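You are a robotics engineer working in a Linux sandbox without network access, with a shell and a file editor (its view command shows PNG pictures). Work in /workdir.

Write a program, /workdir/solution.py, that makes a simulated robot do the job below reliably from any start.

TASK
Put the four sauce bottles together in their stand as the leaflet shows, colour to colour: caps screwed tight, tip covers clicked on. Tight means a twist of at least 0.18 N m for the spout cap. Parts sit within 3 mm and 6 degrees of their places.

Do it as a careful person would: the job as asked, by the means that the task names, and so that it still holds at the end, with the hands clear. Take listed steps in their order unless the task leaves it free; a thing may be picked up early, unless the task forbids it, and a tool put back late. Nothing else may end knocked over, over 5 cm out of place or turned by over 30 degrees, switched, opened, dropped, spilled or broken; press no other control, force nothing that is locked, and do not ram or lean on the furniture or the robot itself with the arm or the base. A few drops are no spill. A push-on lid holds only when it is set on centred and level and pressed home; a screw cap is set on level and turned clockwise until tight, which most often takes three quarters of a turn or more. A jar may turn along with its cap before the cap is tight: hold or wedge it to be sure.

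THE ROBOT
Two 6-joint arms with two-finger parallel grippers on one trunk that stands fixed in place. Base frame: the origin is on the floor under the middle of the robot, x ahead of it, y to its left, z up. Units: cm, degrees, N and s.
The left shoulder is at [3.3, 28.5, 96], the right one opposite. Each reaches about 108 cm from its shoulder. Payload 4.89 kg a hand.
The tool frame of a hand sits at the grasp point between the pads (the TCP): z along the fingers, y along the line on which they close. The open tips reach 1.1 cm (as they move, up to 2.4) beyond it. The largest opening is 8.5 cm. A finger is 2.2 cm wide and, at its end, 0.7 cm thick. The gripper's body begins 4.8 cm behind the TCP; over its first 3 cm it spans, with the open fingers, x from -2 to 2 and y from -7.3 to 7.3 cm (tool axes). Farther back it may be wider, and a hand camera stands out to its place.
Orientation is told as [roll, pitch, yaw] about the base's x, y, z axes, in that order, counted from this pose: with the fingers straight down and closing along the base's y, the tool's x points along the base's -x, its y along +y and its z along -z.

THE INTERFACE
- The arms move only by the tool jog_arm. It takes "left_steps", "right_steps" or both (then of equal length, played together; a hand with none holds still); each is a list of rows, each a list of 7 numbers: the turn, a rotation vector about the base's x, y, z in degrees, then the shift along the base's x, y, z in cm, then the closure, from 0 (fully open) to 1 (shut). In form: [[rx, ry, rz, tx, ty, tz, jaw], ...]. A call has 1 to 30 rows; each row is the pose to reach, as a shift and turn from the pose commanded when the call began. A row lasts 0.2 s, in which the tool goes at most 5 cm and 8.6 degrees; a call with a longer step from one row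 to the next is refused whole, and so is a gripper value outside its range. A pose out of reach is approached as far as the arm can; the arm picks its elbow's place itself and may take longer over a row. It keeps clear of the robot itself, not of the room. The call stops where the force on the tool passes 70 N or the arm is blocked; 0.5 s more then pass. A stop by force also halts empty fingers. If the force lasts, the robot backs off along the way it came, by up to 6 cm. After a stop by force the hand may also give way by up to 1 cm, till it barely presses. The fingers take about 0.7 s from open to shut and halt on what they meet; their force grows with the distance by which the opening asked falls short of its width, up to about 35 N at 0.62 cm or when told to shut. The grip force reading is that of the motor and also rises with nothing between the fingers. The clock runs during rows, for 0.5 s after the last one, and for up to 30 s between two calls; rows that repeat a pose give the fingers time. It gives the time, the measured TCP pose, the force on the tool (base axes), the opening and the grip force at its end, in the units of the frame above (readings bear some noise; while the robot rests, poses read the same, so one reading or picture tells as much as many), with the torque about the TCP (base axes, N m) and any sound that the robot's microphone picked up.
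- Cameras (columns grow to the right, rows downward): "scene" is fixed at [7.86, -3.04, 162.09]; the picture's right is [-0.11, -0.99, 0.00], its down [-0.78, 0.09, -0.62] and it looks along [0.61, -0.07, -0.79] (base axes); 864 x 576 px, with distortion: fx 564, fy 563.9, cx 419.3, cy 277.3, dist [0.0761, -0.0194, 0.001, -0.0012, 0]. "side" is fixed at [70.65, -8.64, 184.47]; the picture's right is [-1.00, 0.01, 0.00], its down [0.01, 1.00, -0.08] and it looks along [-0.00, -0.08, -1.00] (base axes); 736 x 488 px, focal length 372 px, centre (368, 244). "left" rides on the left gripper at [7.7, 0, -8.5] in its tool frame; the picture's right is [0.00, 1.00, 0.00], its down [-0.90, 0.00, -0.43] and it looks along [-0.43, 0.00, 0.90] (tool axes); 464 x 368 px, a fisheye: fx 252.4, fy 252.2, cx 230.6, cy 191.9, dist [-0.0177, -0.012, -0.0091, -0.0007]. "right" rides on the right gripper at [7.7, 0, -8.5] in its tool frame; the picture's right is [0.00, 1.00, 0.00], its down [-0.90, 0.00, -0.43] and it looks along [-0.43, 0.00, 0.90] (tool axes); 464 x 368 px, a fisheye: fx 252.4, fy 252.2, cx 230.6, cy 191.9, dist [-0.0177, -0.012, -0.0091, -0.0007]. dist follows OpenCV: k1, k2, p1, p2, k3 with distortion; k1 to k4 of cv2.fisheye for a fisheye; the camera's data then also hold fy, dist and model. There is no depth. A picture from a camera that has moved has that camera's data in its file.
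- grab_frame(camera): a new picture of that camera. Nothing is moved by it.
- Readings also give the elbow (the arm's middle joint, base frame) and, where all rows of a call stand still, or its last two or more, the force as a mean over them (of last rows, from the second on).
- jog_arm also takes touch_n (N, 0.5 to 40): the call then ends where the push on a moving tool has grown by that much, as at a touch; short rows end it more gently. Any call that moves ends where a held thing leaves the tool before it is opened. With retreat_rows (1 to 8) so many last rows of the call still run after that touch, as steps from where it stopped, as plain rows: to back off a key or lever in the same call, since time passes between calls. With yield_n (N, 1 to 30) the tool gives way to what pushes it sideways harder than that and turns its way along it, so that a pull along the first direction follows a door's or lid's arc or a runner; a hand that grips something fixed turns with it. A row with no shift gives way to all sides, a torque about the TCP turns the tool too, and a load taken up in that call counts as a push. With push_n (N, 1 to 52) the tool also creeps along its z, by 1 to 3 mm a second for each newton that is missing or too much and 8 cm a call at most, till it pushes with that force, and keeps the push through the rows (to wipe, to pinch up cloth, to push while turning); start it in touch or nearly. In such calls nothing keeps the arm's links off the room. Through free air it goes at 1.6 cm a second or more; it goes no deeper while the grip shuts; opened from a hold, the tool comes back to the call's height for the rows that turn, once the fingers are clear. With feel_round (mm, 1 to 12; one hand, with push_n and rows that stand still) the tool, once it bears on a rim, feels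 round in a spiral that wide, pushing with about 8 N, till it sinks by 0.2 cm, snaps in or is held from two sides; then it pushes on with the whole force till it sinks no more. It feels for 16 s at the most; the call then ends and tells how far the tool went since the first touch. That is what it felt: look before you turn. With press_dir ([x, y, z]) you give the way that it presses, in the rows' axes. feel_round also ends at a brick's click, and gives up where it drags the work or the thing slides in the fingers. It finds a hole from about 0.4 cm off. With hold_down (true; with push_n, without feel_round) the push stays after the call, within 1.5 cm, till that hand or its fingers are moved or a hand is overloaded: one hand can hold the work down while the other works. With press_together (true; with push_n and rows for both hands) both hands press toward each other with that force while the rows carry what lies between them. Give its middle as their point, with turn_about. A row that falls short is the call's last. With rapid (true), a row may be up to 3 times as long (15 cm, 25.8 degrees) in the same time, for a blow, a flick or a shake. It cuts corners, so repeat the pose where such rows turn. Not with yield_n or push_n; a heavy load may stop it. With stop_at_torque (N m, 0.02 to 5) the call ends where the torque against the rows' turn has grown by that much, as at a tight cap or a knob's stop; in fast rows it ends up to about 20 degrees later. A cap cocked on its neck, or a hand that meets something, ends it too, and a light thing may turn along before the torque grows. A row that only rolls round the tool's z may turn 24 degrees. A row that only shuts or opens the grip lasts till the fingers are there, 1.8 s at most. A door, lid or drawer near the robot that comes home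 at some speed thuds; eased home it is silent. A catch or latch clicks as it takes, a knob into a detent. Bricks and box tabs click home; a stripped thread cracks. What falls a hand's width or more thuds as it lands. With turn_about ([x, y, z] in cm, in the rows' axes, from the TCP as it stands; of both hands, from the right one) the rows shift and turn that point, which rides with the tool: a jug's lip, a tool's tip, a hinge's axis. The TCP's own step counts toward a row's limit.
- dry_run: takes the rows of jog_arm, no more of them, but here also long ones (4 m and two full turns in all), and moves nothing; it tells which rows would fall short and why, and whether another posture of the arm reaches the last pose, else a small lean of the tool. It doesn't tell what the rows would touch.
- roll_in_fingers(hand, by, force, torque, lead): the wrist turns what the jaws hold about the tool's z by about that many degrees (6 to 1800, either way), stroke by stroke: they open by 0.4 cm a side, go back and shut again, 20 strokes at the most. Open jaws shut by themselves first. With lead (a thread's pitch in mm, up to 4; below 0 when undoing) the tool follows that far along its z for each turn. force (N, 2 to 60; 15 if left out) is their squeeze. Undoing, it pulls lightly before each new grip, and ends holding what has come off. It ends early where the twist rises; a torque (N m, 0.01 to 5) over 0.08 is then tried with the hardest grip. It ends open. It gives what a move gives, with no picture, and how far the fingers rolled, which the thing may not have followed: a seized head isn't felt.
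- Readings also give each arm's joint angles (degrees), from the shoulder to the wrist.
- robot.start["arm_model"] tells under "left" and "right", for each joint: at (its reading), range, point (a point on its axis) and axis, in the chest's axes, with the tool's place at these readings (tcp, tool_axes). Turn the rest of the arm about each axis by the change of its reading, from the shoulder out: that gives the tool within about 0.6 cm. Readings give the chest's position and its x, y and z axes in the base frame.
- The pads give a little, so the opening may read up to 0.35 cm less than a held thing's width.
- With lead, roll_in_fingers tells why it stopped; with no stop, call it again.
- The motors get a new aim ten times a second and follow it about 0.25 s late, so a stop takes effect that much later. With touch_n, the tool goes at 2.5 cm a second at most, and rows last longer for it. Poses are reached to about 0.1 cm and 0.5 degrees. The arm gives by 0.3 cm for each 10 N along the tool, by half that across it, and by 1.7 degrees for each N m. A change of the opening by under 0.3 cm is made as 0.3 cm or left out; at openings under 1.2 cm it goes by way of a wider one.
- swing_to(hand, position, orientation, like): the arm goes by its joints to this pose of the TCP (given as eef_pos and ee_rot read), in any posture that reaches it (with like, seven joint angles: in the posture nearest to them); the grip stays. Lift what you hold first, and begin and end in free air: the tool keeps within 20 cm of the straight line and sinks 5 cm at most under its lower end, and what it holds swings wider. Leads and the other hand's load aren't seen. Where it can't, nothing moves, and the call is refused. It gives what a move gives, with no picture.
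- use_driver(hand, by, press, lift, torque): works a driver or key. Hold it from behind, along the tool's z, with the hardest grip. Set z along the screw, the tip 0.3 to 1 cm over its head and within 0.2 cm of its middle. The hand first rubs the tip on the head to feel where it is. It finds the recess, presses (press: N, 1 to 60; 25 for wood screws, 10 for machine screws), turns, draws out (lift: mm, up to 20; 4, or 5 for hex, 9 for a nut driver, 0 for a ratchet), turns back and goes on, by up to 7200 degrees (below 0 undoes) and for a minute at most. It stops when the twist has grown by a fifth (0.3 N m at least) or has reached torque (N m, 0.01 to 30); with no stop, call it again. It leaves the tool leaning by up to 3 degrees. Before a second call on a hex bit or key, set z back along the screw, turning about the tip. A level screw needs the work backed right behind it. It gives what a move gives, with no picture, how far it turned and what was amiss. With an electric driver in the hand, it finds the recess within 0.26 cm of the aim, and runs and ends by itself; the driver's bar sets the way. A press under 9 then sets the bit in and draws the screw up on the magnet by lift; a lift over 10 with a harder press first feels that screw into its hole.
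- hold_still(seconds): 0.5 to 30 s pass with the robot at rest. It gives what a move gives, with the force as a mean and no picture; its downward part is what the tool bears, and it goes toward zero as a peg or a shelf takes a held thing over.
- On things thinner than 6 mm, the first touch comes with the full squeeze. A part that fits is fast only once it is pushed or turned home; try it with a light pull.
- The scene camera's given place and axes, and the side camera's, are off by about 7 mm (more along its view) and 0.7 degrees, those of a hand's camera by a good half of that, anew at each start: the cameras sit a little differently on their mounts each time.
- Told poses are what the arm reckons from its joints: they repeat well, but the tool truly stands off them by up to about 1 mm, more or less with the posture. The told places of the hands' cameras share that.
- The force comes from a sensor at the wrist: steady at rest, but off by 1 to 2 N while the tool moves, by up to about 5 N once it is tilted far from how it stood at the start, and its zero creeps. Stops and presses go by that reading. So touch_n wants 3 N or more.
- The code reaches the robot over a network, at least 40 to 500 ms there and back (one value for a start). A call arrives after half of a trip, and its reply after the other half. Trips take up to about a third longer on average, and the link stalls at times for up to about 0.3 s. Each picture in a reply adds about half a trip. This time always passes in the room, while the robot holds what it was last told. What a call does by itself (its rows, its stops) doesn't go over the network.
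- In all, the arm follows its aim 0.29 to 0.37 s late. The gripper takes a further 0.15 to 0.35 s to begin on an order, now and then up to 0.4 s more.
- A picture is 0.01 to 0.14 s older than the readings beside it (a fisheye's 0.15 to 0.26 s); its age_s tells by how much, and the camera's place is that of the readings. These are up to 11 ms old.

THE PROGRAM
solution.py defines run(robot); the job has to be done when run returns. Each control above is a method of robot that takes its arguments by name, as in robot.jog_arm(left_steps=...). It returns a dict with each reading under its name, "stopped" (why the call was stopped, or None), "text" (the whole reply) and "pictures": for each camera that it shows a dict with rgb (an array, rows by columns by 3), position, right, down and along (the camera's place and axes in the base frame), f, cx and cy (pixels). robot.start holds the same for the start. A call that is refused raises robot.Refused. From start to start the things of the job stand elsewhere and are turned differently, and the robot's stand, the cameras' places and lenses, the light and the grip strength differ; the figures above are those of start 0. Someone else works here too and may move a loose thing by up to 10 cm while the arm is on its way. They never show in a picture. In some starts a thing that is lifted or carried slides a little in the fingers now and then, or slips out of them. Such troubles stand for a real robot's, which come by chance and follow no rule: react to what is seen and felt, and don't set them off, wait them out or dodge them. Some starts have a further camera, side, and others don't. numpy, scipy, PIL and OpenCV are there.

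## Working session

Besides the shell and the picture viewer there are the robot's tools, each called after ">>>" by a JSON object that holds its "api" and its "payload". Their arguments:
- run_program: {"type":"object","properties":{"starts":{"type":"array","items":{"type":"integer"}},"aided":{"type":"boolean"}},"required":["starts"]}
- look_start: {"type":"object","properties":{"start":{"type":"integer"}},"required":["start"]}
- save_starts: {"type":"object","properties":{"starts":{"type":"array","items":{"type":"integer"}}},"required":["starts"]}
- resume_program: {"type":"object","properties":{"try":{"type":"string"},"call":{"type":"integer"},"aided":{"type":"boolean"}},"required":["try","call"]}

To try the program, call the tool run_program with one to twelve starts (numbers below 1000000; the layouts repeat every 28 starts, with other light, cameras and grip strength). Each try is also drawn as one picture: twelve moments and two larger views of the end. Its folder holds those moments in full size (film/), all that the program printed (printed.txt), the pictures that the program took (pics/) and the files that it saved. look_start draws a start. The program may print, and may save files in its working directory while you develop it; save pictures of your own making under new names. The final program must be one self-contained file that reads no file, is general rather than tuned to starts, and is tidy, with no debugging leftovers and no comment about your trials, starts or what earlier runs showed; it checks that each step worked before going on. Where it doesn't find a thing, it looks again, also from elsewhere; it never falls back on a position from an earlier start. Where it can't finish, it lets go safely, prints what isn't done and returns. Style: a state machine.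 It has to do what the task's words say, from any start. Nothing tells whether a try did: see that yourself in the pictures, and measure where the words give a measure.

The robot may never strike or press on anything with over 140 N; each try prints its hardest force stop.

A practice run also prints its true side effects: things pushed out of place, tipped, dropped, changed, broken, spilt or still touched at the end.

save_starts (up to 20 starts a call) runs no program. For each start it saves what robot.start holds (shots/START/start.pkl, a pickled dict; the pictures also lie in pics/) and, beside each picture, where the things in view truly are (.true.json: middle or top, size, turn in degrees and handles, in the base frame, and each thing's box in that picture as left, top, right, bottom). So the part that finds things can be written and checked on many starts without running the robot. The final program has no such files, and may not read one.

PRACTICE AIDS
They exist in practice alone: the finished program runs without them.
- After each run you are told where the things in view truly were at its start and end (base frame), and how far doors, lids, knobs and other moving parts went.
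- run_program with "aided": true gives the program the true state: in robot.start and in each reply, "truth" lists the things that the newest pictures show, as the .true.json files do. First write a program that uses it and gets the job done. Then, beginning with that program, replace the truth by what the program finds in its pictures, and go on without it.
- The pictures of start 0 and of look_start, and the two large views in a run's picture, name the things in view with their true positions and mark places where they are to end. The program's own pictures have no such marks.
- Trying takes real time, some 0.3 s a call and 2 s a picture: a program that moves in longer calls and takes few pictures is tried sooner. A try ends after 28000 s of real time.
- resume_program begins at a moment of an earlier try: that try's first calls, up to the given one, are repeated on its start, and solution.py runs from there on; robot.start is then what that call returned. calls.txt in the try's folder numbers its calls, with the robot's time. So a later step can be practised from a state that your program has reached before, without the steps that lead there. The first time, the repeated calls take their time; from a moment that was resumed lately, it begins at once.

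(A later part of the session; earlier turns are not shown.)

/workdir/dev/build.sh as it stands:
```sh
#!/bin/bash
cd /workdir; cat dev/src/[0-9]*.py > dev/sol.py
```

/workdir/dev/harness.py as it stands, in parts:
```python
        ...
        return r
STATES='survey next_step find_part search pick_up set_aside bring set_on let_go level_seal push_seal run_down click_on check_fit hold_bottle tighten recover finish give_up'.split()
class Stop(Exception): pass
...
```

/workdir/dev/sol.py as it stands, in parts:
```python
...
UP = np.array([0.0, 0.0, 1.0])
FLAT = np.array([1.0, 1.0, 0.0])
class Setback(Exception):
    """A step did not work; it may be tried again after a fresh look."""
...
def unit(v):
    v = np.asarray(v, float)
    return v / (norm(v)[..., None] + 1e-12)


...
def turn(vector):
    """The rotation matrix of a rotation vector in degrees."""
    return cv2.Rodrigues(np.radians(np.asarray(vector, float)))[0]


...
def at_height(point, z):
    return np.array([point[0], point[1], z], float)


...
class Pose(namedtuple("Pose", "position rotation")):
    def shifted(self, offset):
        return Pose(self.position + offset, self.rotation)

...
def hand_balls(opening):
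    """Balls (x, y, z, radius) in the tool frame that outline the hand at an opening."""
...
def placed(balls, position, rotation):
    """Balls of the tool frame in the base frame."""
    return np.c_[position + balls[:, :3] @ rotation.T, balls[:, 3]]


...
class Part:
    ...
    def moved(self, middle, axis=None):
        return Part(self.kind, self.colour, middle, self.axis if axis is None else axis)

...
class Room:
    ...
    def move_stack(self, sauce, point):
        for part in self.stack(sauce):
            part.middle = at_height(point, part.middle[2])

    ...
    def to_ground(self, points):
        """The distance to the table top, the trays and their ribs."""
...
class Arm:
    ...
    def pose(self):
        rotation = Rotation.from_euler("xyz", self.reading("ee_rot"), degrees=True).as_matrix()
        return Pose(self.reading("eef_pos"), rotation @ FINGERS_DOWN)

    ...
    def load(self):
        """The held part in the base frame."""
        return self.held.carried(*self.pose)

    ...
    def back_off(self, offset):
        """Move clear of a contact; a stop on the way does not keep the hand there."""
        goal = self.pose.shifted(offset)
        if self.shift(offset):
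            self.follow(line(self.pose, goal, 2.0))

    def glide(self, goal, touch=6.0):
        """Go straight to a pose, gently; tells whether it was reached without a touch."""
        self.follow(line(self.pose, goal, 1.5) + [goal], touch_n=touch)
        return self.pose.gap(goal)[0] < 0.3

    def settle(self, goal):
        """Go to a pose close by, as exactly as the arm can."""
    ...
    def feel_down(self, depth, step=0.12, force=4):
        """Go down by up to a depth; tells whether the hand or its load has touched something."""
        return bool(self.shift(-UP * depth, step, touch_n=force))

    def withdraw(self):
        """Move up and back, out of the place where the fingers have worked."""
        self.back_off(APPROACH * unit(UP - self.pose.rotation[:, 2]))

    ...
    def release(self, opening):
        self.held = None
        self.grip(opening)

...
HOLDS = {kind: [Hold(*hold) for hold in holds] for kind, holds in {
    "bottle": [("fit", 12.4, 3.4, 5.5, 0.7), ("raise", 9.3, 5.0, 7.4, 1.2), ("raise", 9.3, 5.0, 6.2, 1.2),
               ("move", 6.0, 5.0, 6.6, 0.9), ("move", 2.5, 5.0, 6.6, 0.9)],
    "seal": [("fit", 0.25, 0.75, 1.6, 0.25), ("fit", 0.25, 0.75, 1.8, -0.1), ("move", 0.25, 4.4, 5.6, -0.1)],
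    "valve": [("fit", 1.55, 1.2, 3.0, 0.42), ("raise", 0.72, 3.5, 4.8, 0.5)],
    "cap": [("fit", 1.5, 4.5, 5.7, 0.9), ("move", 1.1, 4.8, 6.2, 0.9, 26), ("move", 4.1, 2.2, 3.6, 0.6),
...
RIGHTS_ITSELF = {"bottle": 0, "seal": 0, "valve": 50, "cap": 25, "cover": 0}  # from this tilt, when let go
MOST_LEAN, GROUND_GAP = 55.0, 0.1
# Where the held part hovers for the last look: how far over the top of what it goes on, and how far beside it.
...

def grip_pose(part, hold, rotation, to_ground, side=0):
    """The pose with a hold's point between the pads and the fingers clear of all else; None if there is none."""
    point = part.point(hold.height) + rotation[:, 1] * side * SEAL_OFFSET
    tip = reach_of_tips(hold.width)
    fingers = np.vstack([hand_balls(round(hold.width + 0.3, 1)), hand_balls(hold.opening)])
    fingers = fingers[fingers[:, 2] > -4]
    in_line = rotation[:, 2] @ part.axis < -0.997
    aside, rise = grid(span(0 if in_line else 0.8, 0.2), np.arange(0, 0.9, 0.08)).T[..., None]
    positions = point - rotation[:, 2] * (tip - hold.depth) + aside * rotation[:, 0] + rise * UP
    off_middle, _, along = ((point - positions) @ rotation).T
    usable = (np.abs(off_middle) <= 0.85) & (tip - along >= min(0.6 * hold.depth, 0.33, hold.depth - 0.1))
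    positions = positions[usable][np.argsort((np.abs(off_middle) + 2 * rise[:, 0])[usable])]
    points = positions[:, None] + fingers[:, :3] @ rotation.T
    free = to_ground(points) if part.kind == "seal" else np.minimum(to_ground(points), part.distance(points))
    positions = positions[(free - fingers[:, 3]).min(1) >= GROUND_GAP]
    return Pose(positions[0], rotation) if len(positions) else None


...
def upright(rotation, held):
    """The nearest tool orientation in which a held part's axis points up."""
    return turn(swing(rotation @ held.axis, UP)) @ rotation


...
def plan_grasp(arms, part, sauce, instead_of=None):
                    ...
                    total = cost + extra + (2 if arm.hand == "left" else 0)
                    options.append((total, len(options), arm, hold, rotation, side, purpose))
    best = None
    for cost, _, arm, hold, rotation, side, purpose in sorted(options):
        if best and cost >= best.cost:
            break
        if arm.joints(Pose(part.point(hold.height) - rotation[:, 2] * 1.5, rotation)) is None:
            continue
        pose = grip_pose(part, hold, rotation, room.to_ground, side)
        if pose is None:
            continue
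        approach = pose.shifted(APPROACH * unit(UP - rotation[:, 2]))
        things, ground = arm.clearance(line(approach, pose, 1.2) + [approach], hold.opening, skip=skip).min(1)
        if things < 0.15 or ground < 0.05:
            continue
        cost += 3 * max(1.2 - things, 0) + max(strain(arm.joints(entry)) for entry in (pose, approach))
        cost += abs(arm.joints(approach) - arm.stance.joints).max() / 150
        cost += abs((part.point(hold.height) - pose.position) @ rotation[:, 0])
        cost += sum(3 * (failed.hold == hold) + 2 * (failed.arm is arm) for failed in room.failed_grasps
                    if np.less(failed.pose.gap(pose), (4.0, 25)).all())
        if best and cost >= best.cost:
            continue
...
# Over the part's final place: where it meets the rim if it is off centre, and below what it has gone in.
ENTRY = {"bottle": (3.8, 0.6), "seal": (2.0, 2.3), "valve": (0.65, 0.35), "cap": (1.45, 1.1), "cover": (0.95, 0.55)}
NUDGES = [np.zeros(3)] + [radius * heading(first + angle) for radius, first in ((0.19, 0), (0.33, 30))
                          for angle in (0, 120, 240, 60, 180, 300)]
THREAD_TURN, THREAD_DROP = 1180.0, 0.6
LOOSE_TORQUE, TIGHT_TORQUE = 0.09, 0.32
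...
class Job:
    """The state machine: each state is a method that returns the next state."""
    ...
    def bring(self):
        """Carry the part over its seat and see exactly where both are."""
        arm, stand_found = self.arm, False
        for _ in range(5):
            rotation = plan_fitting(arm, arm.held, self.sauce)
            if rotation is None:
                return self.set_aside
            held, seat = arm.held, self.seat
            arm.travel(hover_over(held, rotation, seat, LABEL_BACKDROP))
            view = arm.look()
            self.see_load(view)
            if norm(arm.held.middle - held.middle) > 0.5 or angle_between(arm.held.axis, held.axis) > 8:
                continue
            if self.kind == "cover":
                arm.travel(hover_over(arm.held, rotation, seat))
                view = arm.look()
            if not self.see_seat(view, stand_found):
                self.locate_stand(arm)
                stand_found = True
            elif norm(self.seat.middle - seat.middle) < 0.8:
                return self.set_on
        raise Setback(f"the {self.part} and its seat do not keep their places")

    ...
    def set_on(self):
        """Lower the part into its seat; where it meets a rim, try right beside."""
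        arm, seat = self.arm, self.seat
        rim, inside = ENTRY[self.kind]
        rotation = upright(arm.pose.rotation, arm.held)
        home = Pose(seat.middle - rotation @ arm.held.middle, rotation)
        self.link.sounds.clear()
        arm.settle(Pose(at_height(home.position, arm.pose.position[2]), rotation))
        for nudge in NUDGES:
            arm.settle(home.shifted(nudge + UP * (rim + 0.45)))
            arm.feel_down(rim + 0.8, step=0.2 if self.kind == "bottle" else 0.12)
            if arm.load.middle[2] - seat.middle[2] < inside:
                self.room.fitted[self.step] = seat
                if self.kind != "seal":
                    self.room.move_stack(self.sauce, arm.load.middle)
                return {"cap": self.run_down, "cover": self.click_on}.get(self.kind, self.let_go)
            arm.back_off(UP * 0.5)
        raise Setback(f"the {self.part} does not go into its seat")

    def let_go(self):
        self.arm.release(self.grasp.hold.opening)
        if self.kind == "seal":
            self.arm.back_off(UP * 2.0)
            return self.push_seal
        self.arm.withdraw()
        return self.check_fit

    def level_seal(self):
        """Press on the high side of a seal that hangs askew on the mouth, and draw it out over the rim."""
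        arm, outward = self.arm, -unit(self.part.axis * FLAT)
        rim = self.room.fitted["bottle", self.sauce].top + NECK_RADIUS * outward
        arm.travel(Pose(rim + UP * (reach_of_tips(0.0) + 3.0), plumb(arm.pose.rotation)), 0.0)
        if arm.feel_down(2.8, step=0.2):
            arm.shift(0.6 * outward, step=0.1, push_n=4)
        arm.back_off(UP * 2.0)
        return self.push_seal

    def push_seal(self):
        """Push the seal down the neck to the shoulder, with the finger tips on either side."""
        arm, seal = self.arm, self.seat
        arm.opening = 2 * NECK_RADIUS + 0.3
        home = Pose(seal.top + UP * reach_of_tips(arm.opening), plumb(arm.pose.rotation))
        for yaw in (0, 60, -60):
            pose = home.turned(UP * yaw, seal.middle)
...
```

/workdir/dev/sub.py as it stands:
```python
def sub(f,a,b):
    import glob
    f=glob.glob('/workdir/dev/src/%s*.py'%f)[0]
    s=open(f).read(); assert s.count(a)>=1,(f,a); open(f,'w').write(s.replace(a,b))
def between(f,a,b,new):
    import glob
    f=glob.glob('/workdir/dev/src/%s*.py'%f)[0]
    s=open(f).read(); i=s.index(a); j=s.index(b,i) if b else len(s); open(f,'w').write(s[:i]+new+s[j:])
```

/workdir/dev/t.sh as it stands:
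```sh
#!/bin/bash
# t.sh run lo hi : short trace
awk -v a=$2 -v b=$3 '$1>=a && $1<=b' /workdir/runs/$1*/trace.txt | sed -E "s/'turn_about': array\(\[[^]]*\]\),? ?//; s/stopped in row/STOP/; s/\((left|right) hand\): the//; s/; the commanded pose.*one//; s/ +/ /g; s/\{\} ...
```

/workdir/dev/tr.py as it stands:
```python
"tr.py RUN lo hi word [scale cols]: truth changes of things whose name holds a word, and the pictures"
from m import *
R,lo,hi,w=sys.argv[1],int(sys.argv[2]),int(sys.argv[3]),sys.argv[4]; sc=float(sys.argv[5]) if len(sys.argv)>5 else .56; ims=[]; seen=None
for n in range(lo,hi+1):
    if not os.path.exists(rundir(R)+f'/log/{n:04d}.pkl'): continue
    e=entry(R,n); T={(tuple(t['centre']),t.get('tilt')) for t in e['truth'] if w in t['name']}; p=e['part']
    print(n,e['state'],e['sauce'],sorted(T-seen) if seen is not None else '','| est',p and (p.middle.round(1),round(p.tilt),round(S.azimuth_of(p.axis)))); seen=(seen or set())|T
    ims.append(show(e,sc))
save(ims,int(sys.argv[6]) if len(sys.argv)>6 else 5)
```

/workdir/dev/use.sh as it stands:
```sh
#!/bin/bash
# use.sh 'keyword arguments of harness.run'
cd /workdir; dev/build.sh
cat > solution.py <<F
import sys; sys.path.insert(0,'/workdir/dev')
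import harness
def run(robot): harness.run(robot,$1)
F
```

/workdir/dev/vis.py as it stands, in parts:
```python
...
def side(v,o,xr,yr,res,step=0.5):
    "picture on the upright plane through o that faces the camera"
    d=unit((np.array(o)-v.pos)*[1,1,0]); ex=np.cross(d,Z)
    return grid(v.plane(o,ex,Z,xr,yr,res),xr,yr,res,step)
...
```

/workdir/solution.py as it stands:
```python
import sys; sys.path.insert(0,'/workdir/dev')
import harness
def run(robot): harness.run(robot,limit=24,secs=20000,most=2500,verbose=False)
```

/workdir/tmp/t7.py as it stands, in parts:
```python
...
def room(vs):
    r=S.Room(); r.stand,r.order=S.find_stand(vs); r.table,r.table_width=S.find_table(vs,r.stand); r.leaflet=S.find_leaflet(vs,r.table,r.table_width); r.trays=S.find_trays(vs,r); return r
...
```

```bash
cd /workdir/dev; ./t.sh 049_start58 128 148 230; echo; ./t.sh 049_start58 162 181 230; echo; ./t.sh 049_start58 269 287 230; ./py m.py 049_start58 1 3 137 169 277 205 207 209
```

```text
128 pick_up picture right
129 pick_up r 2 [ 0.14 -0.13 0.74 0.02 -0.01 0.01 0.81] -> [55.33, 18.3, 79.89] [0.2, -15.3, -43.6] F [1.2, -0.7, 1.2] T [0.14, 0.19, 0.03] w 1.61 t 280.6
130 pick_up r 4 [ 0.07 0.35 0.34 0.46 -0.41 -4.45 0.81] {'touch_n': 6.0} -> [55.87, 17.94, 75.52] [-0.2, -15.0, -43.0] F [0.5, -1.4, 1.1] T [0.22, 0.11, 0.06] w 1.61 t 283.4
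131 pick_up r 2 [ 0.14 -0.13 -0.16 -0.08 -0.05 -0.08 0.81] -> [55.75, 17.82, 75.4] [0.2, -14.6, -43.1] F [0.6, -1.9, 0.8] T [0.27, 0.1, 0.08] w 1.61 t 284.5
132 pick_up r 2 [-0.41 -0.16 -0.16 0.04 0.07 0.04 0.81] -> [55.74, 17.94, 75.4] [-0.2, -15.0, -43.5] F [0.8, -1.3, 0.8] T [0.19, 0.11, 0.05] w 1.61 t 285.6
133 pick_up r 3 [0. 0. 0. 0. 0. 0. 1.] -> [55.82, 17.94, 75.41] [0.2, -15.3, -43.6] F [1.0, -1.0, 0.8] T [0.14, 0.14, 0.05] w 0.67 t 287.5
134 pick_up r 4 [ 0. 0. 0. -0.44 0.41 4.46 1. ] -> [55.34, 18.3, 79.87] [0.2, -15.3, -43.6] F [0.5, -0.7, 0.4] T [0.11, 0.05, 0.01] w 0.67 t 289.0
135 bring r 20 [-0.67 14.98 90.18 14.42 -0.47 12.55 1. ] -> [69.75, 17.85, 92.38] [0.1, -1.6, 47.1] F [0.2, -0.6, -1.4] T [0.07, 0.01, 0.03] w 0.67 t 293.8
136 bring r 1 [ 0.09 -0.22 -0.03 0.01 -0.02 0.04 1. ] -> [69.83, 17.86, 92.49] [-0.3, -2.0, 47.1] F [0.6, -0.6, -1.3] T [0.07, 0.06, 0.04] w 0.67 t 294.7
137 bring picture right
138 set_on r 3 [ 0.07 0.34 0. -2.11 -2.17 0. 1. ] -> [67.65, 15.66, 92.49] [0.1, -1.5, 47.1] F [0.7, -0.4, -0.4] T [0.06, 0.09, 0.03] w 0.67 t 296.3
139 set_on r 3 [ 0.16 -0.29 -0.01 0.07 0.03 -3.42 1. ] -> [67.72, 15.63, 89.07] [0.1, -2.3, 47.1] F [0.7, -0.7, -0.4] T [0.08, 0.08, 0.06] w 0.67 t 297.6
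140 set_on r 25 [ 0. 0. 0. -0. -0. -2.8 1. ] {'touch_n': 4} -> [67.73, 15.64, 88.31] [0.1, -2.2, 47.1] F [0.7, 0.4, 1.5] T [-0.04, 0.06, 0.06] w 0.67 STOP 11 as much as was asked; the commanded pose now lies on the row's line, as 
141 let_go r 3 [0. 0. 0. 0. 0. 0. 0.81] -> [67.79, 15.68, 88.42] [0.1, -2.2, 47.1] F [1.1, -0.3, 2.2] T [-0.08, 0.1, 0.06] w 1.56 t 302.2
142 let_go r 3 [0. 0. 0. 0. 0. 2. 0.81] -> [67.75, 15.67, 90.26] [0.1, -2.2, 47.1] F [0.8, 0.1, -1.3] T [-0.03, 0.1, 0.0] w 1.61 t 303.5
143 push_seal r 3 [-1.68 1.42 0. -1.47 1.39 -0.66 0.57] -> [66.31, 17.06, 89.61] [0.0, -0.1, 47.1] F [0.9, -0.8, -0.8] T [0.1, 0.1, 0.03] w 3.67 t 304.8
144 push_seal r 18 [ 0. 0. 0. -0. -0. -3.33 0.57] {'touch_n': 18} -> [66.28, 17.1, 87.65] [0.2, -0.1, 47.2] F [1.1, -0.5, 0.7] T [0.03, 0.12, 0.03] w 3.6 STOP 17 as much as was asked; the commanded pose now lies on the row's line,
145 push_seal r 11 [ 0. 0. 0. -0. -0. -1.85 0.57] {'touch_n': 30} -> [66.32, 17.1, 86.2] [0.0, -0.1, 47.2] F [-0.4, -1.5, 9.4] T [0.0, 0.11, 0.06] w 3.6 t 311.6
146 push_seal r 5 [0. 0. 0. 0. 0. 6. 0.57] -> [66.29, 17.07, 91.71] [0.1, 0.0, 47.2] F [0.7, -0.8, -1.3] T [0.11, 0.1, 0.02] w 3.6 t 313.4
147 check_fit r 3 [0. 0. 0. 0. 0. 0. 0.3] -> [66.29, 17.08, 91.71] [-0.2, 0.3, 47.2] F [0.7, -0.5, -1.2] T [0.06, 0.1, 0.02] w 6.0 t 315.1
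148 check_fit picture right

162 pick_up picture right
163 pick_up r 2 [ 0.07 -0.21 -0.08 -0.06 -0.07 0.05 0.81] -> [43.79, 28.59, 80.49] [0.2, -0.1, 134.9] F [0.2, -0.3, -0.7] T [0.04, 0.03, 0.04] w 1.63 t 344.2
164 pick_up r 2 [ 0.07 -0.21 -0.08 0.01 0.07 -0.06 0.81] -> [43.77, 28.68, 80.39] [-0.2, 0.2, 134.9] F [0.1, -0.3, -0.3] T [0.05, 0.0, 0.03] w 1.63 t 345.3
165 pick_up r 4 [ 0. 0.28 -0.08 0.03 -0.02 -4.46 0.81] {'touch_n': 6.0} -> [43.78, 28.65, 75.92] [-0.2, 0.2, 134.9] F [0.8, -0.5, -0.4] T [0.08, 0.08, 0.03] w 1.63 t 348.0
166 pick_up r 3 [0. 0. 0. 0. 0. 0. 1.] -> [43.79, 28.65, 75.93] [0.2, -0.1, 134.9] F [1.2, -0.2, -0.3] T [0.03, 0.16, 0.03] w 0.77 t 349.8
167 pick_up r 4 [0. 0. 0. 0.01 0. 4.5 1. ] -> [43.8, 28.66, 80.5] [0.2, -0.1, 134.9] F [1.2, -0.3, -0.3] T [0.05, 0.15, 0.03] w 0.77 t 351.3
168 bring r 19 [ -0.11 -0.22 -87.83 28.43 -12.93 12.03 1. ] -> [72.21, 15.72, 92.46] [-0.1, 0.1, 47.0] F [0.0, 0.4, -0.9] T [-0.09, 0.0, 0.02] w 0.77 t 355.8
169 bring picture right
170 set_on r 3 [ 0.14 0. -0. -2.07 -2.13 0. 1. ] -> [70.15, 13.56, 92.43] [-0.1, 0.1, 47.0] F [0.8, 0.0, -0.3] T [0.01, 0.13, 0.04] w 0.77 t 357.6
171 set_on r 3 [ 0.14 0. -0. -0.01 0.03 -3.25 1. ] -> [70.17, 13.64, 89.24] [-0.1, 0.0, 47.0] F [0.6, -0.2, -0.7] T [0.02, 0.1, 0.07] w 0.77 t 358.9
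172 set_on r 2 [ 0.07 0.07 0. -0.03 -0.05 -0.06 1. ] -> [70.17, 13.63, 89.15] [-0.1, 0.1, 47.0] F [0.4, -0.8, -0.9] T [0.1, 0.07, 0.08] w 0.77 t 360.0
173 set_on r 25 [ 0. 0. 0. -0. -0. -2.8 1. ] {'touch_n': 4} -> [70.15, 13.63, 88.28] [-0.1, 0.1, 47.0] F [0.5, 0.0, 0.9] T [0.03, 0.07, 0.04] w 0.77 STOP 11 as much as was asked; the commanded pose now lies on the row's line, as f
174 let_go r 3 [0. 0. 0. 0. 0. 0. 0.81] -> [70.15, 13.53, 88.24] [-0.1, 0.1, 47.0] F [1.5, -0.3, -0.7] T [0.03, 0.18, 0.04] w 1.68 t 364.3
175 let_go r 3 [0. 0. 0. 0. 0. 2. 0.81] -> [70.18, 13.55, 90.25] [-0.1, 0.0, 47.0] F [0.5, -0.1, -0.8] T [0.02, 0.04, 0.02] w 1.68 t 365.6
176 push_seal r 2 [ 0.07 0.07 0. 1.34 -1.26 -0.65 0.57] -> [71.46, 12.35, 89.63] [0.2, -0.3, 47.0] F [0.3, -0.6, -0.3] T [0.06, 0.05, 0.02] w 3.67 t 367.4
177 push_seal r 2 [-0.36 0.06 -0. 0.06 -0.06 -0.03 0.57] -> [71.55, 12.25, 89.55] [-0.1, 0.1, 47.0] F [0.7, -0.2, 0.0] T [0.0, 0.11, 0.03] w 3.67 t 368.5
178 push_seal r 18 [ 0. 0. 0. -0. -0. -3.27 0.57] {'touch_n': 18} -> [71.59, 12.26, 86.77] [-0.1, -0.2, 47.1] F [1.3, -0.2, 7.9] T [0.13, 0.21, 0.07] w 3.67 t 372.8
179 push_seal r 5 [0. 0. 0. 0. 0. 6. 0.57] -> [71.54, 12.25, 92.31] [-0.1, 0.0, 47.0] F [0.5, -1.0, -1.1] T [0.16, 0.08, 0.0] w 3.67 t 374.5
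180 check_fit r 3 [0. 0. 0. 0. 0. 0. 0.3] -> [71.54, 12.25, 92.31] [-0.1, 0.1, 47.0] F [0.6, -1.0, -1.1] T [0.15, 0.08, 0.0] w 5.95 t 376.2
181 check_fit picture right

269 pick_up picture right
270 pick_up r 2 [-0.2 -0.01 3.63 0.02 -0.18 0.04 0.79] -> [58.94, 22.11, 80.14] [-3.5, 15.1, 124.8] F [1.0, -0.8, 1.0] T [0.14, 0.15, 0.03] w 1.75 t 572.7
271 pick_up r 4 [ 0.21 -0.08 0.1 0.45 -0.39 -4.46 0.79] {'touch_n': 6.0} -> [59.34, 21.74, 75.71] [-3.8, 14.7, 124.7] F [0.6, -1.6, 1.1] T [0.23, 0.12, 0.08] w 1.75 t 575.5
272 pick_up r 13 [ 0. 0. 0. -0. -0. -0.7 0.79] {'touch_n': 4} -> [59.32, 21.75, 75.25] [-3.8, 14.7, 124.7] F [1.0, -2.0, 1.9] T [0.29, 0.18, 0.07] w 1.75 STOP 13 as much as was asked; the commanded pose now lies on the row's line,
273 pick_up r 2 [0. 0. 0. 0. 0. 0.06 0.79] -> [59.32, 21.75, 75.26] [-3.8, 14.7, 124.7] F [0.7, -1.9, 1.2] T [0.27, 0.15, 0.06] w 1.75 t 579.7
274 pick_up r 3 [0. 0. 0. 0. 0. 0. 1.] -> [59.32, 21.75, 75.26] [-3.8, 14.7, 124.7] F [0.9, -1.9, 1.1] T [0.29, 0.16, 0.07] w 0.72 t 581.6
275 pick_up r 4 [ 0. 0. 0. -0.45 0.39 4.46 1. ] -> [58.91, 22.11, 79.77] [-3.8, 14.7, 124.7] F [1.0, -1.5, 0.9] T [0.21, 0.14, 0.05] w 0.72 t 583.1
276 bring r 19 [ 14.48 3.05 -77.77 8.19 -1.4 12.63 1. ] -> [67.09, 20.79, 92.39] [0.2, 1.5, 47.1] F [1.3, -0.5, -0.5] T [0.04, 0.19, 0.03] w 0.72 t 587.7
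277 bring picture right
278 set_on r 3 [-0.17 -0.11 -0. -2.19 -2.16 0. 1. ] -> [64.84, 18.58, 92.37] [-0.1, 1.8, 47.1] F [1.6, -0.4, -0.2] T [0.03, 0.23, 0.02] w 0.72 t 589.3
279 set_on r 3 [ 0.25 -0.1 -0.01 0.06 0.05 -3.31 1. ] -> [64.96, 18.63, 89.07] [-0.1, 1.2, 47.2] F [1.1, -0.7, -0.3] T [0.1, 0.13, 0.05] w 0.72 t 590.6
280 set_on r 25 [ 0. 0. 0. -0. -0. -2.8 1. ] {'touch_n': 4} -> [64.98, 18.69, 88.29] [-0.1, 1.2, 47.2] F [1.4, -1.1, 1.8] T [0.15, 0.23, 0.03] w 0.72 STOP 12 as much as was asked; the commanded pose now lies on the row's line, as 
281 let_go r 3 [0. 0. 0. 0. 0. 0. 0.79] -> [64.96, 18.66, 88.33] [-0.2, 1.1, 47.2] F [1.4, 0.2, 2.9] T [0.1, 0.21, 0.04] w 1.85 t 595.4
282 let_go r 3 [0. 0. 0. 0. 0. 2. 0.79] -> [64.96, 18.63, 90.23] [-0.1, 1.2, 47.2] F [0.5, 0.0, -0.6] T [-0.01, 0.05, 0.02] w 1.85 t 596.7
283 push_seal r 3 [ 0.95 -0.74 0. 1.35 -1.43 -0.63 0.57] -> [66.27, 17.17, 89.58] [0.1, 0.2, 47.2] F [0.6, 0.1, -0.1] T [-0.01, 0.09, 0.05] w 3.77 t 598.0
284 push_seal r 18 [ 0. 0. 0. -0. -0. -3.3 0.57] {'touch_n': 18} -> [66.25, 17.28, 86.71] [0.3, 0.0, 47.2] F [0.4, -0.4, 7.1] T [0.05, 0.32, 0.07] w 3.79 t 602.3
285 push_seal r 5 [0. 0. 0. 0. 0. 6. 0.57] -> [66.29, 17.21, 92.27] [0.1, 0.2, 47.2] F [1.0, -0.9, -0.1] T [0.14, 0.13, 0.03] w 3.77 t 604.0
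286 check_fit r 3 [0. 0. 0. 0. 0. 0. 0.3] -> [66.29, 17.21, 92.27] [0.1, 0.2, 47.2] F [0.9, -1.0, -0.2] T [0.14, 0.11, 0.03] w 6.05 t 605.7
287 check_fit picture right
```

View /workdir/tmp/a.png

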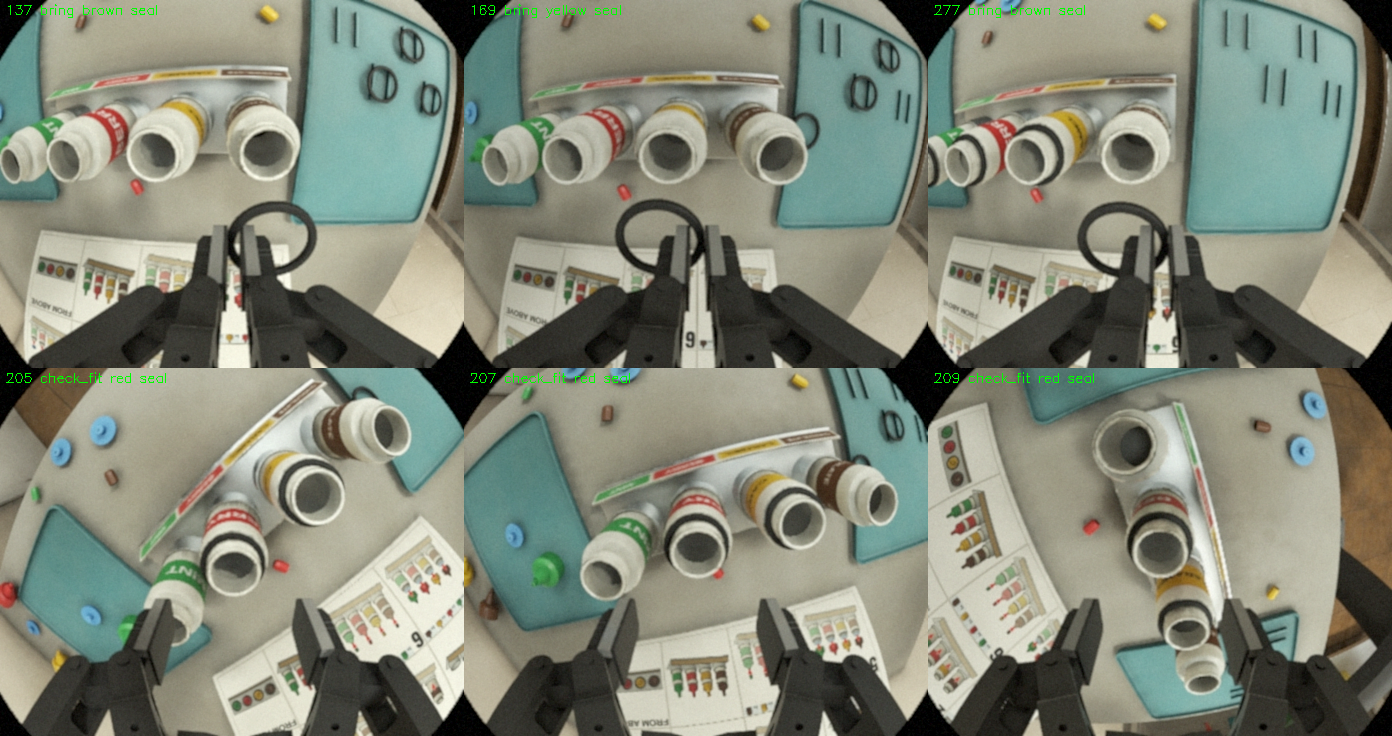

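```bash
cd /workdir/dev; ./py tr.py 049_start58 880 945 cover 0.7 4 | cut -c1-260; cat drops.py; cat lay.py
```

```text
886 find_part red  | est (array([66.8, -2.6, 72.7]), 90, -112)
889 find_part red [] | est (array([66.8, -2.6, 72.7]), 90, -112)
891 pick_up red [] | est (array([66.8, -2.8, 72.7]), 90, -111)
894 search red [] | est (array([66.8, -2.8, 72.7]), 90, -111)
896 search red [] | est (array([66.8, -2.8, 72.7]), 90, -111)
899 find_part red [] | est (array([63.2,  4.5, 72.7]), 90, 120)
902 find_part red [] | est (array([63.2,  4.5, 72.7]), 90, 120)
905 pick_up red [] | est (array([63.2,  4.6, 72.7]), 90, 122)
914 search red [] | est (array([66.5,  1.5, 78.8]), 56, 100)
916 search red [] | est (array([66.5,  1.5, 78.8]), 56, 100)
921 find_part red [] | est (array([62.7, 12. , 72.7]), 90, 137)
925 find_part red [] | est (array([62.7, 12. , 72.7]), 90, 137)
932 find_part green [] | est (array([ 72.6, -20.4,  72.7]), 90, -174)
935 find_part green [] | est (array([ 72.6, -20.4,  72.7]), 90, -174)
938 pick_up green [] | est (array([ 72.6, -20.2,  72.7]), 90, -173)
945 bring green [] | est (array([ 72.6, -20.2,  72.7]), 90, -173)
"drops.py kind n: plan chains for parts dropped at random places"
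from lay import *
kind=sys.argv[1]; N=int(sys.argv[2]); rng=np.random.default_rng(int(sys.argv[3]) if len(sys.argv)>3 else 0)
C=Counter()
for i in range(N):
    s=28+rng.integers(28); r=pickle.loads(pickle.dumps(room_of(s)[0])); r.failed_grasps=[]; arms=arms_of(r)
    for k in S.SEATS:
        if k==kind: break
        r.loose=[p for p in r.loose if p.kind!=k]
        for x in r.order: r.fitted[k,x]=r.seat(k,x)
    sauce=r.order[rng.integers(4)]; P=[p for p in r.loose if p.kind==kind and p.colour==S.colour_of(kind,sauce)]
    if not P: continue
    p0=P[rng.integers(len(P))]; r.loose.remove(p0)
    tilt=rng.choice({'bottle':[90],'seal':[0],'valve':[143,143,180,0],'cap':[90,121],'cover':[90]}[kind])
    while True:
        t=rng.random(); c=p0.middle*(1-t)+r.cup(sauce)*t+rng.normal(0,4,3)
        p=p0.moved(c,np.sin(np.radians(tilt))*S.heading(rng.random()*360)+np.cos(np.radians(tilt))*S.UP); p=p.resting_on(r.floor_under(c)); b=p.circles([(a,h) for a,h in p.shape.outline]+([(2.5,h) for h in range(1,11)] if kind=='bottle' else []),24).reshape(-1,3)
        if r.to_things(b).min()>0 and r.to_ground(b).min()>-0.05 and r.inside_table(b).min()>0: break
    txt=''; first=p; t0=time.time()
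    for n in range(5):
        r.loose.append(p); g=S.plan_grasp(arms,p,sauce)
        if not g: txt+=' NONE'; break
        txt+=f" {g.purpose}{S.HOLDS[kind].index(g.hold)}"
        if g.purpose=='fit': break
        r.loose.remove(p); p=S.plan_drop(g.arm,g.held,g.hold,S.drop_rotation(g.pose.rotation,g.held,g.purpose),p,sauce,g.purpose=='move').part
        if p.tilt>1:
            txt+='>%d'%(round(p.tilt/10)*10)
            if kind=='valve': p=p.moved(p.middle,np.sin(np.radians(143))*S.unit(p.axis*S.FLAT)+np.cos(np.radians(143))*S.UP).resting_on(r.floor_under(p.middle))
    C[str(tilt)+txt]+=1
    if not g or g.purpose!='fit' or time.time()-t0>20: print(s,tilt,txt,r.stand.local(first.middle),'%.0f'%(S.azimuth_of(first.axis)-r.stand.yaw),'things %.1f leaflet %.1f steps %.1f'%(r.to_things(first.middle[None],[first,p])[0],r.to_leaflet(first.middle),r.to_steps(first.middle)),'%.0fs'%(time.time()-t0),flush=True)
print(kind,dict(C))
"lay.py [-s] starts: survey from logged pictures (-s: redo), check against truth, plan every part"
from m import *
import time
from collections import Counter
NAMES={'bottle':'bottle','seal':'neck seal','valve':'drip valve','cap':'spout cap','cover':'tip cover'}
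class L:
    def __init__(s): s.reply={}; [s.set(h,S.PARKED[h],8.53) for h in S.HANDS]
    def set(s,h,pose,w): s.reply.update({h+'_eef_pos':pose.position,h+'_ee_rot':S.Rotation.from_matrix(pose.rotation@S.FINGERS_DOWN).as_euler('xyz',degrees=True),h+'_opening':w})
def survey_views(s):
    if s<38:
        sys.path.insert(0,'/workdir/tmp'); import t7
        vs,T,O=t7.views(s); return vs,T
    E=[pickle.load(open(f,'rb')) for f in sorted(glob.glob(f'/workdir/runs/03[12]_start{s}/log/[0-9]*.pkl'))]
    vs=[]
    for h in('left','right'):
        P=[e['pic'] for e in E if e['cam']==h]; l=S.Lens(P[0]); l.calibrate(P,[pose(e) for e in E if e['cam']==h]); vs+=[S.View(p,l,8.53) for p in P]
    T={(t['name'],tuple(t['centre'])):t for e in E for t in e['truth'] or []}
    return vs,list(T.values())
def room_of(s,redo=False):
    f=f'/workdir/tmp/lay{s}.pkl'
    if os.path.exists(f) and not redo: return pickle.load(open(f,'rb'))
    vs,T=survey_views(s); room=S.Room(); found=S.find_stand(vs)
    room.table,room.table_width=S.find_table(vs,found[0]); room.leaflet=S.find_leaflet(vs,room.table,room.table_width)
    room.trays=S.find_trays(vs,room); room.stand,room.order=found
    for kind in S.SEATS:
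        for c,n in Counter(S.colour_of(kind,x) for x in S.SAUCES).items(): room.loose+=S.detect(vs,room,kind,c,n)
    room.ribs=[S.Frame(S.at_height(p.middle,72),room.table.yaw) for p in room.loose if p.kind=='seal']
    pickle.dump((room,T),open(f,'wb')); return room,T
def arms_of(r):
    l=L(); arms=[S.Arm(l,h,r) for h in S.HANDS]; arms[0].other,arms[1].other=arms[1],arms[0]; return arms
def check(s,r,T):
    out=[]
    for t in T:
        k=[k for k,n in NAMES.items() if t['name'].endswith(n)]
        if not k: continue
        P=[p for p in r.loose if p.kind==k[0]]; p=min(P,key=lambda p:S.norm(p.middle-t['centre'])); d=S.norm(p.middle-t['centre'])
        if d>0.6 or abs(p.tilt-t['tilt'])>8: out.append(f"{t['name']} {t['centre']} tilt {t['tilt']}: d={d:.1f} tilt {p.tilt:.0f}")
    miss=[(k,c) for k in S.SEATS for c,n in Counter(S.colour_of(k,x) for x in S.SAUCES).items() if sum((p.kind,p.colour)==(k,c) for p in r.loose)<n]
    print(s,'truth',len(T),'missing',miss,'trays',len(r.trays),out,flush=True)
def plan(s,r):
    r=pickle.loads(pickle.dumps(r)); r.failed_grasps=[]; arms=arms_of(r); out=[]
    for kind in S.SEATS:
        for sauce in r.order:
            P=[p for p in r.loose if p.kind==kind and p.colour==S.colour_of(kind,sauce)]
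            if P:
                p=P[0]; txt=f"{sauce[0]}{kind} {S.norm((p.middle-S.ARM_BASE['right'])*S.FLAT):.0f}/{p.tilt:.0f}:"
                for n in range(4):
                    t=time.time(); g=S.plan_grasp(arms,p,sauce)
                    if not g: txt+='NONE'; break
                    txt+=f" {g.arm.hand[0]}{g.purpose}{S.HOLDS[kind].index(g.hold) if g.hold in S.HOLDS[kind] else ''}({g.pose.lean:.0f},c{g.cost:.0f}"+(f",{time.time()-t:.0f}s)" if time.time()-t>2 else ')')
                    if g.purpose=='fit': break
                    r.loose.remove(p)
                    if g.purpose=='push': p=p.moved(p.middle+g.way)
                    else: p=S.plan_drop(g.arm,g.held,g.hold,S.drop_rotation(g.pose.rotation,g.held,g.purpose),p,sauce,g.purpose=='move').part
                    r.loose.append(p)
                r.loose.remove(p)
                if not g or n>1+(kind=='cap') or 's)' in txt or any('move%d'%k in txt for k in range(1,7)) or '-v' in sys.argv: out.append(txt)
            r.fitted[kind,sauce]=r.seat(kind,sauce)
        if kind=='cap': out+=[f'NO TIGHTEN {x}' for x in r.order if S.plan_tightening(arms,x) is None]
    print('    ',' | '.join(out),flush=True)
if __name__=='__main__':
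    redo='-s' in sys.argv
    for s in [int(a) for a in sys.argv[1:] if a[0]!='-']:
        r,T=room_of(s,redo); check(s,r,T)
        if '-n' not in sys.argv: plan(s,r)
```

View /workdir/tmp/a.png

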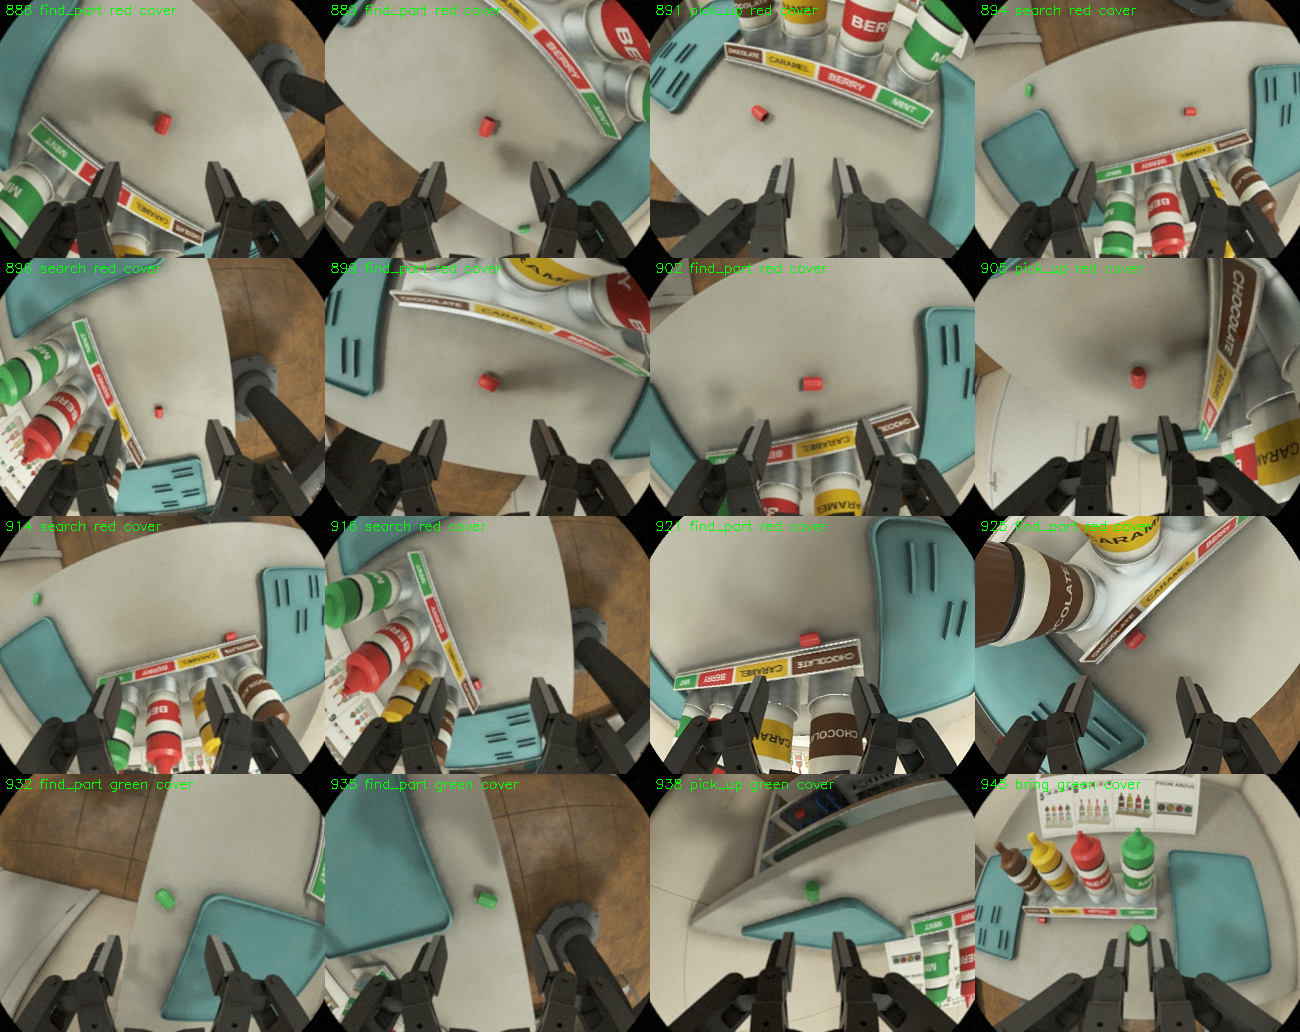

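```bash
cd /workdir/dev; cp -r src ../tmp/src_049; cat > /tmp/e1.py <<'E'
from sub import *
sub('7_','''def grip_pose(part, hold, rotation, to_ground, side=0):''','''def grip_pose(part, hold, rotation, side, room, skip):''')
sub('7_','''    free = to_ground(points) if part.kind == "seal" else np.minimum(to_ground(points), part.distance(points))
    positions = positions[(free - fingers[:, 3]).min(1) >= GROUND_GAP]
    return Pose(positions[0], rotation) if len(positions) else None
''','''    obstacles = [(room.to_ground, GROUND_GAP)] + [(part.distance, GROUND_GAP)] * (part.kind != "seal")
    for distance, gap in obstacles + [(partial(room.to_things, skip=skip), THING_GAP)]:
        free = (distance(points) - fingers[:, 3]).min(1) >= gap
        if not free.any():
            return None
        positions, points = positions[free], points[free]
    return Pose(positions[0], rotation)
''')
sub('7_','MOST_LEAN, GROUND_GAP = 55.0, 0.1','MOST_LEAN, GROUND_GAP, THING_GAP = 55.0, 0.1, 0.15')
sub('7_','grip_pose(part, hold, rotation, room.to_ground, side)','grip_pose(part, hold, rotation, side, room, skip)')
sub('7_','if things < 0.15 or ground < 0.05:','if things < THING_GAP or ground < 0.05:')
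sub('8_','''ENTRY = {"bottle": (3.8, 0.6), "seal": (2.0, 2.3), "valve"''','''ENTRY = {"bottle": (3.8, 0.6), "valve"''')
sub('8_','''THREAD_TURN, THREAD_DROP''','''SEAL_DIP, SEAL_LEAD, SEAL_PULL = 10.0, 0.55, 0.25
THREAD_TURN, THREAD_DROP''')
sub('8_','''                return self.set_on
''','''                return self.hook_on if self.kind == "seal" else self.set_on
''')
sub('8_','''                if self.kind != "seal":
                    self.room.move_stack(self.sauce, arm.load.middle)
''','''                self.room.move_stack(self.sauce, arm.load.middle)
''')
between('8_','    def let_go(self):','    def level_seal(self):','''    def let_go(self):
        self.arm.release(self.grasp.hold.opening)
        self.arm.withdraw()
        return self.check_fit

    def hook_on(self):
        """Dip the seal's free side behind the bottle's rim, draw it against the neck, and let go of the other side."""
        arm, mouth = self.arm, self.room.fitted["bottle", self.sauce].top
        rotation = upright(arm.pose.rotation, arm.held)
        free_side = unit(rotation @ (arm.held.middle * [0, 1, 0]) * FLAT)
        rotation = turn(np.cross(UP, free_side) * SEAL_DIP) @ rotation
        tips = placed(hand_balls(round(arm.width, 1)), 0, rotation)[:, 2].min()
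        hooked = Pose(at_height(mouth - rotation @ arm.held.middle, mouth[2] + GROUND_GAP - tips), rotation)
        arm.settle(hooked.shifted(free_side * SEAL_LEAD + UP * 3.0))
        arm.settle(hooked.shifted(free_side * SEAL_LEAD))
        arm.glide(hooked.shifted(-free_side * SEAL_PULL))
        if not arm.feel_down(0.8, step=0.08):
            raise Setback("the finger in the seal has missed the bottle's rim")
        self.room.fitted[self.step] = self.seat
        arm.release(HOLDS["seal"][0].opening)
        arm.back_off(UP * 2.0)
        return self.push_seal

''')
E
./py /tmp/e1.py; cat sub.py; sed -i 's/set_on let_go level_seal/set_on let_go hook_on level_seal/' harness.py; ./build.sh; grep -n "def hook_on" -A32 sol.py | tail -15; ls ../runs/049_start58/log/job*|head -12; ls ../runs/049_start61/log/job*|head -12; cat ../runs/049_start61/printed.txt; head -5 ../runs/049_start61/calls.txt
```

```text
def sub(f,a,b):
    import glob
    f=glob.glob('/workdir/dev/src/%s*.py'%f)[0]
    s=open(f).read(); assert s.count(a)>=1,(f,a); open(f,'w').write(s.replace(a,b))
def between(f,a,b,new):
    import glob
    f=glob.glob('/workdir/dev/src/%s*.py'%f)[0]
    s=open(f).read(); i=s.index(a); j=s.index(b,i) if b else len(s); open(f,'w').write(s[:i]+new+s[j:])
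2153-    def level_seal(self):
2154-        """Press on the high side of a seal that hangs askew on the mouth, and draw it out over the rim."""
2155-        arm, outward = self.arm, -unit(self.part.axis * FLAT)
2156-        rim = self.room.fitted["bottle", self.sauce].top + NECK_RADIUS * outward
2157-        arm.travel(Pose(rim + UP * (reach_of_tips(0.0) + 3.0), plumb(arm.pose.rotation)), 0.0)
2158-        if arm.feel_down(2.8, step=0.2):
2159-            arm.shift(0.6 * outward, step=0.1, push_n=4)
2160-        arm.back_off(UP * 2.0)
2161-        return self.push_seal
2162-
2163-    def push_seal(self):
2164-        """Push the seal down the neck to the shoulder, with the finger tips on either side."""
2165-        arm, seal = self.arm, self.seat
2166-        arm.opening = 2 * NECK_RADIUS + 0.3
2167-        home = Pose(seal.top + UP * reach_of_tips(arm.opening), plumb(arm.pose.rotation))
../runs/049_start58/log/job0021.pkl
../runs/049_start58/log/job0038.pkl
../runs/049_start58/log/job0055.pkl
../runs/049_start58/log/job0072.pkl
../runs/049_start58/log/job0093.pkl
../runs/049_start58/log/job0154.pkl
../runs/049_start58/log/job0181.pkl
../runs/049_start58/log/job0209.pkl
../runs/049_start58/log/job0234.pkl
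../runs/049_start58/log/job0293.pkl
../runs/049_start58/log/job0314.pkl
../runs/049_start58/log/job0329.pkl
../runs/049_start61/log/job0020.pkl
../runs/049_start61/log/job0038.pkl
../runs/049_start61/log/job0054.pkl
../runs/049_start61/log/job0070.pkl
../runs/049_start61/log/job0085.pkl
../runs/049_start61/log/job0106.pkl
../runs/049_start61/log/job0127.pkl
../runs/049_start61/log/job0147.pkl
../runs/049_start61/log/job0166.pkl
../runs/049_start61/log/job0184.pkl
../runs/049_start61/log/job0216.pkl
../runs/049_start61/log/job0233.pkl
    447 search
The brown cap is tight at 0.44 N m.
The yellow cap is tight at 0.42 N m.
The red cap is tight at 0.36 N m.
The green cap is tight at 0.33 N m.
All four bottles are put together.
calls 716 t 1724.8 cpu 69 setbacks 0
1 1.9 s jog_arm
2 4.5 s jog_arm
3 9.3 s jog_arm
4 12.1 s jog_arm
5 12.5 s grab_frame
```

```bash
cd /workdir/dev; cat > /tmp/e1.py <<'E'
from sub import *
sub('8_','SEAL_DIP, SEAL_LEAD, SEAL_PULL = 10.0, 0.55, 0.25','SEAL_DIP, SEAL_LEAD, SEAL_PULL = 12.0, 0.55, 0.25')
sub('8_','mouth[2] + GROUND_GAP - tips','mouth[2] + THING_GAP - tips')
E
./py /tmp/e1.py
cat > hk_seal.py <<'E'
import sol as S, numpy as np
def install(offsets):
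    f=S.Job.hook_on; it=iter(offsets)
    def hook_on(self):
        o=np.array(next(it,(0,0))+(0,),float); h=self.arm.held; o[1]*=np.sign(h.middle[1]); print('    offset',o)
        self.arm.held=h.moved(h.middle+o); return f(self)
    S.Job.hook_on=hook_on
E
./use.sh "resume=('049_start61',85),until='valve',hook='import hk_seal; hk_seal.install([(0,0.25),(0,-0.25),(0.25,0),(-0.2,0.1)])'"
```

```text
(no output)
```

>>> {"api": "resume_program", "payload": {"try": "049_start61", "call": 85, "aided": true}}

```text
start 61: the program ran to its end; ended at 390 s after 87 calls; force stops 0; side effects: none; picture: runs/050_start61/film.png
truly, at the start (base frame, cm): bottle stand middle [75.7, -11.1, 74.4], turned -45.0 degrees; chocolate bottle middle [57.5, 14.2, 79.1], turned -45.0 degrees; neck seal middle [48.7, 12.4, 73.6], turned -45.0 degrees; drip valve middle [96.8, -55.5, 73.0], turned 78.0 degrees; caramel bottle middle [59.5, 22.8, 79.1], turned -45.0 degrees; neck seal middle [55.0, 6.1, 73.6], turned -45.0 degrees; drip valve middle [97.1, -31.1, 73.6], turned -45.0 degrees; berry bottle middle [65.7, -19.8, 78.5], turned -94.0 degrees; neck seal middle [47.2, 4.7, 73.6], turned -45.0 degrees; drip valve middle [76.7, -27.6, 73.0], turned 51.0 degrees; mint bottle middle [79.9, 1.8, 78.5], turned 141.0 degrees; neck seal middle [54.3, -1.7, 73.6], turned -45.0 degrees; drip valve middle [97.4, -37.8, 73.6], turned -45.0 degrees; spout cap middle [105.9, -22.2, 75.3], turned -45.0 degrees; tip cover middle [76.0, -32.9, 72.7], turned 53.0 degrees; spout cap middle [105.0, -48.3, 74.2], turned 162.0 degrees
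truly, at the end (base frame, cm): bottle stand middle [75.7, -11.1, 74.4], turned -45.0 degrees; chocolate bottle middle [68.8, -2.9, 79.5], turned -31.0 degrees; neck seal middle [68.8, -2.9, 84.5], turned -132.0 degrees; drip valve middle [96.8, -55.5, 73.0], turned 78.0 degrees; caramel bottle middle [73.7, -8.1, 79.5], turned -30.0 degrees; neck seal middle [78.7, -12.9, 84.5], turned 46.0 degrees; drip valve middle [97.1, -31.1, 73.6], turned -45.0 degrees; berry bottle middle [78.7, -13.0, 79.5], turned -51.0 degrees; neck seal middle [73.8, -8.1, 84.5], turned 45.0 degrees; drip valve middle [76.7, -27.6, 73.0], turned 51.0 degrees; mint bottle middle [83.7, -18.1, 79.5], turned 156.0 degrees; neck seal middle [83.6, -18.0, 84.4], turned 44.0 degrees; drip valve middle [97.4, -37.8, 73.6], turned -45.0 degrees; spout cap middle [105.9, -22.2, 75.3], turned -45.0 degrees; tip cover middle [76.0, -32.9, 72.7], turned 53.0 degrees; spout cap middle [105.0, -48.3, 74.2], turned 162.0 degrees
[85] brown seal t=196.7
    85 [48.64 12.39 73.65] tilt 0 az 0 right fit 0 lean 0
    offset [0.   0.25 0.  ]
[109] yellow seal t=249.1
    109 [47.21  4.62 73.65] tilt 0 az 0 right fit 0 lean 0
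    offset [0.   0.25 0.  ]
[131] red seal t=296.9
    131 [54.99  6.05 73.65] tilt 0 az 0 right fit 0 lean 0
    offset [0.25 0.   0.  ]
[151] green seal t=341.1
    151 [54.28 -1.74 73.65] tilt 0 az 0 right fit 0 lean 0
    offset [-0.2  0.1  0. ]
[172] brown valve t=389.3
stopped by harness
calls 172 t 389.3 cpu 8 setbacks 0
```

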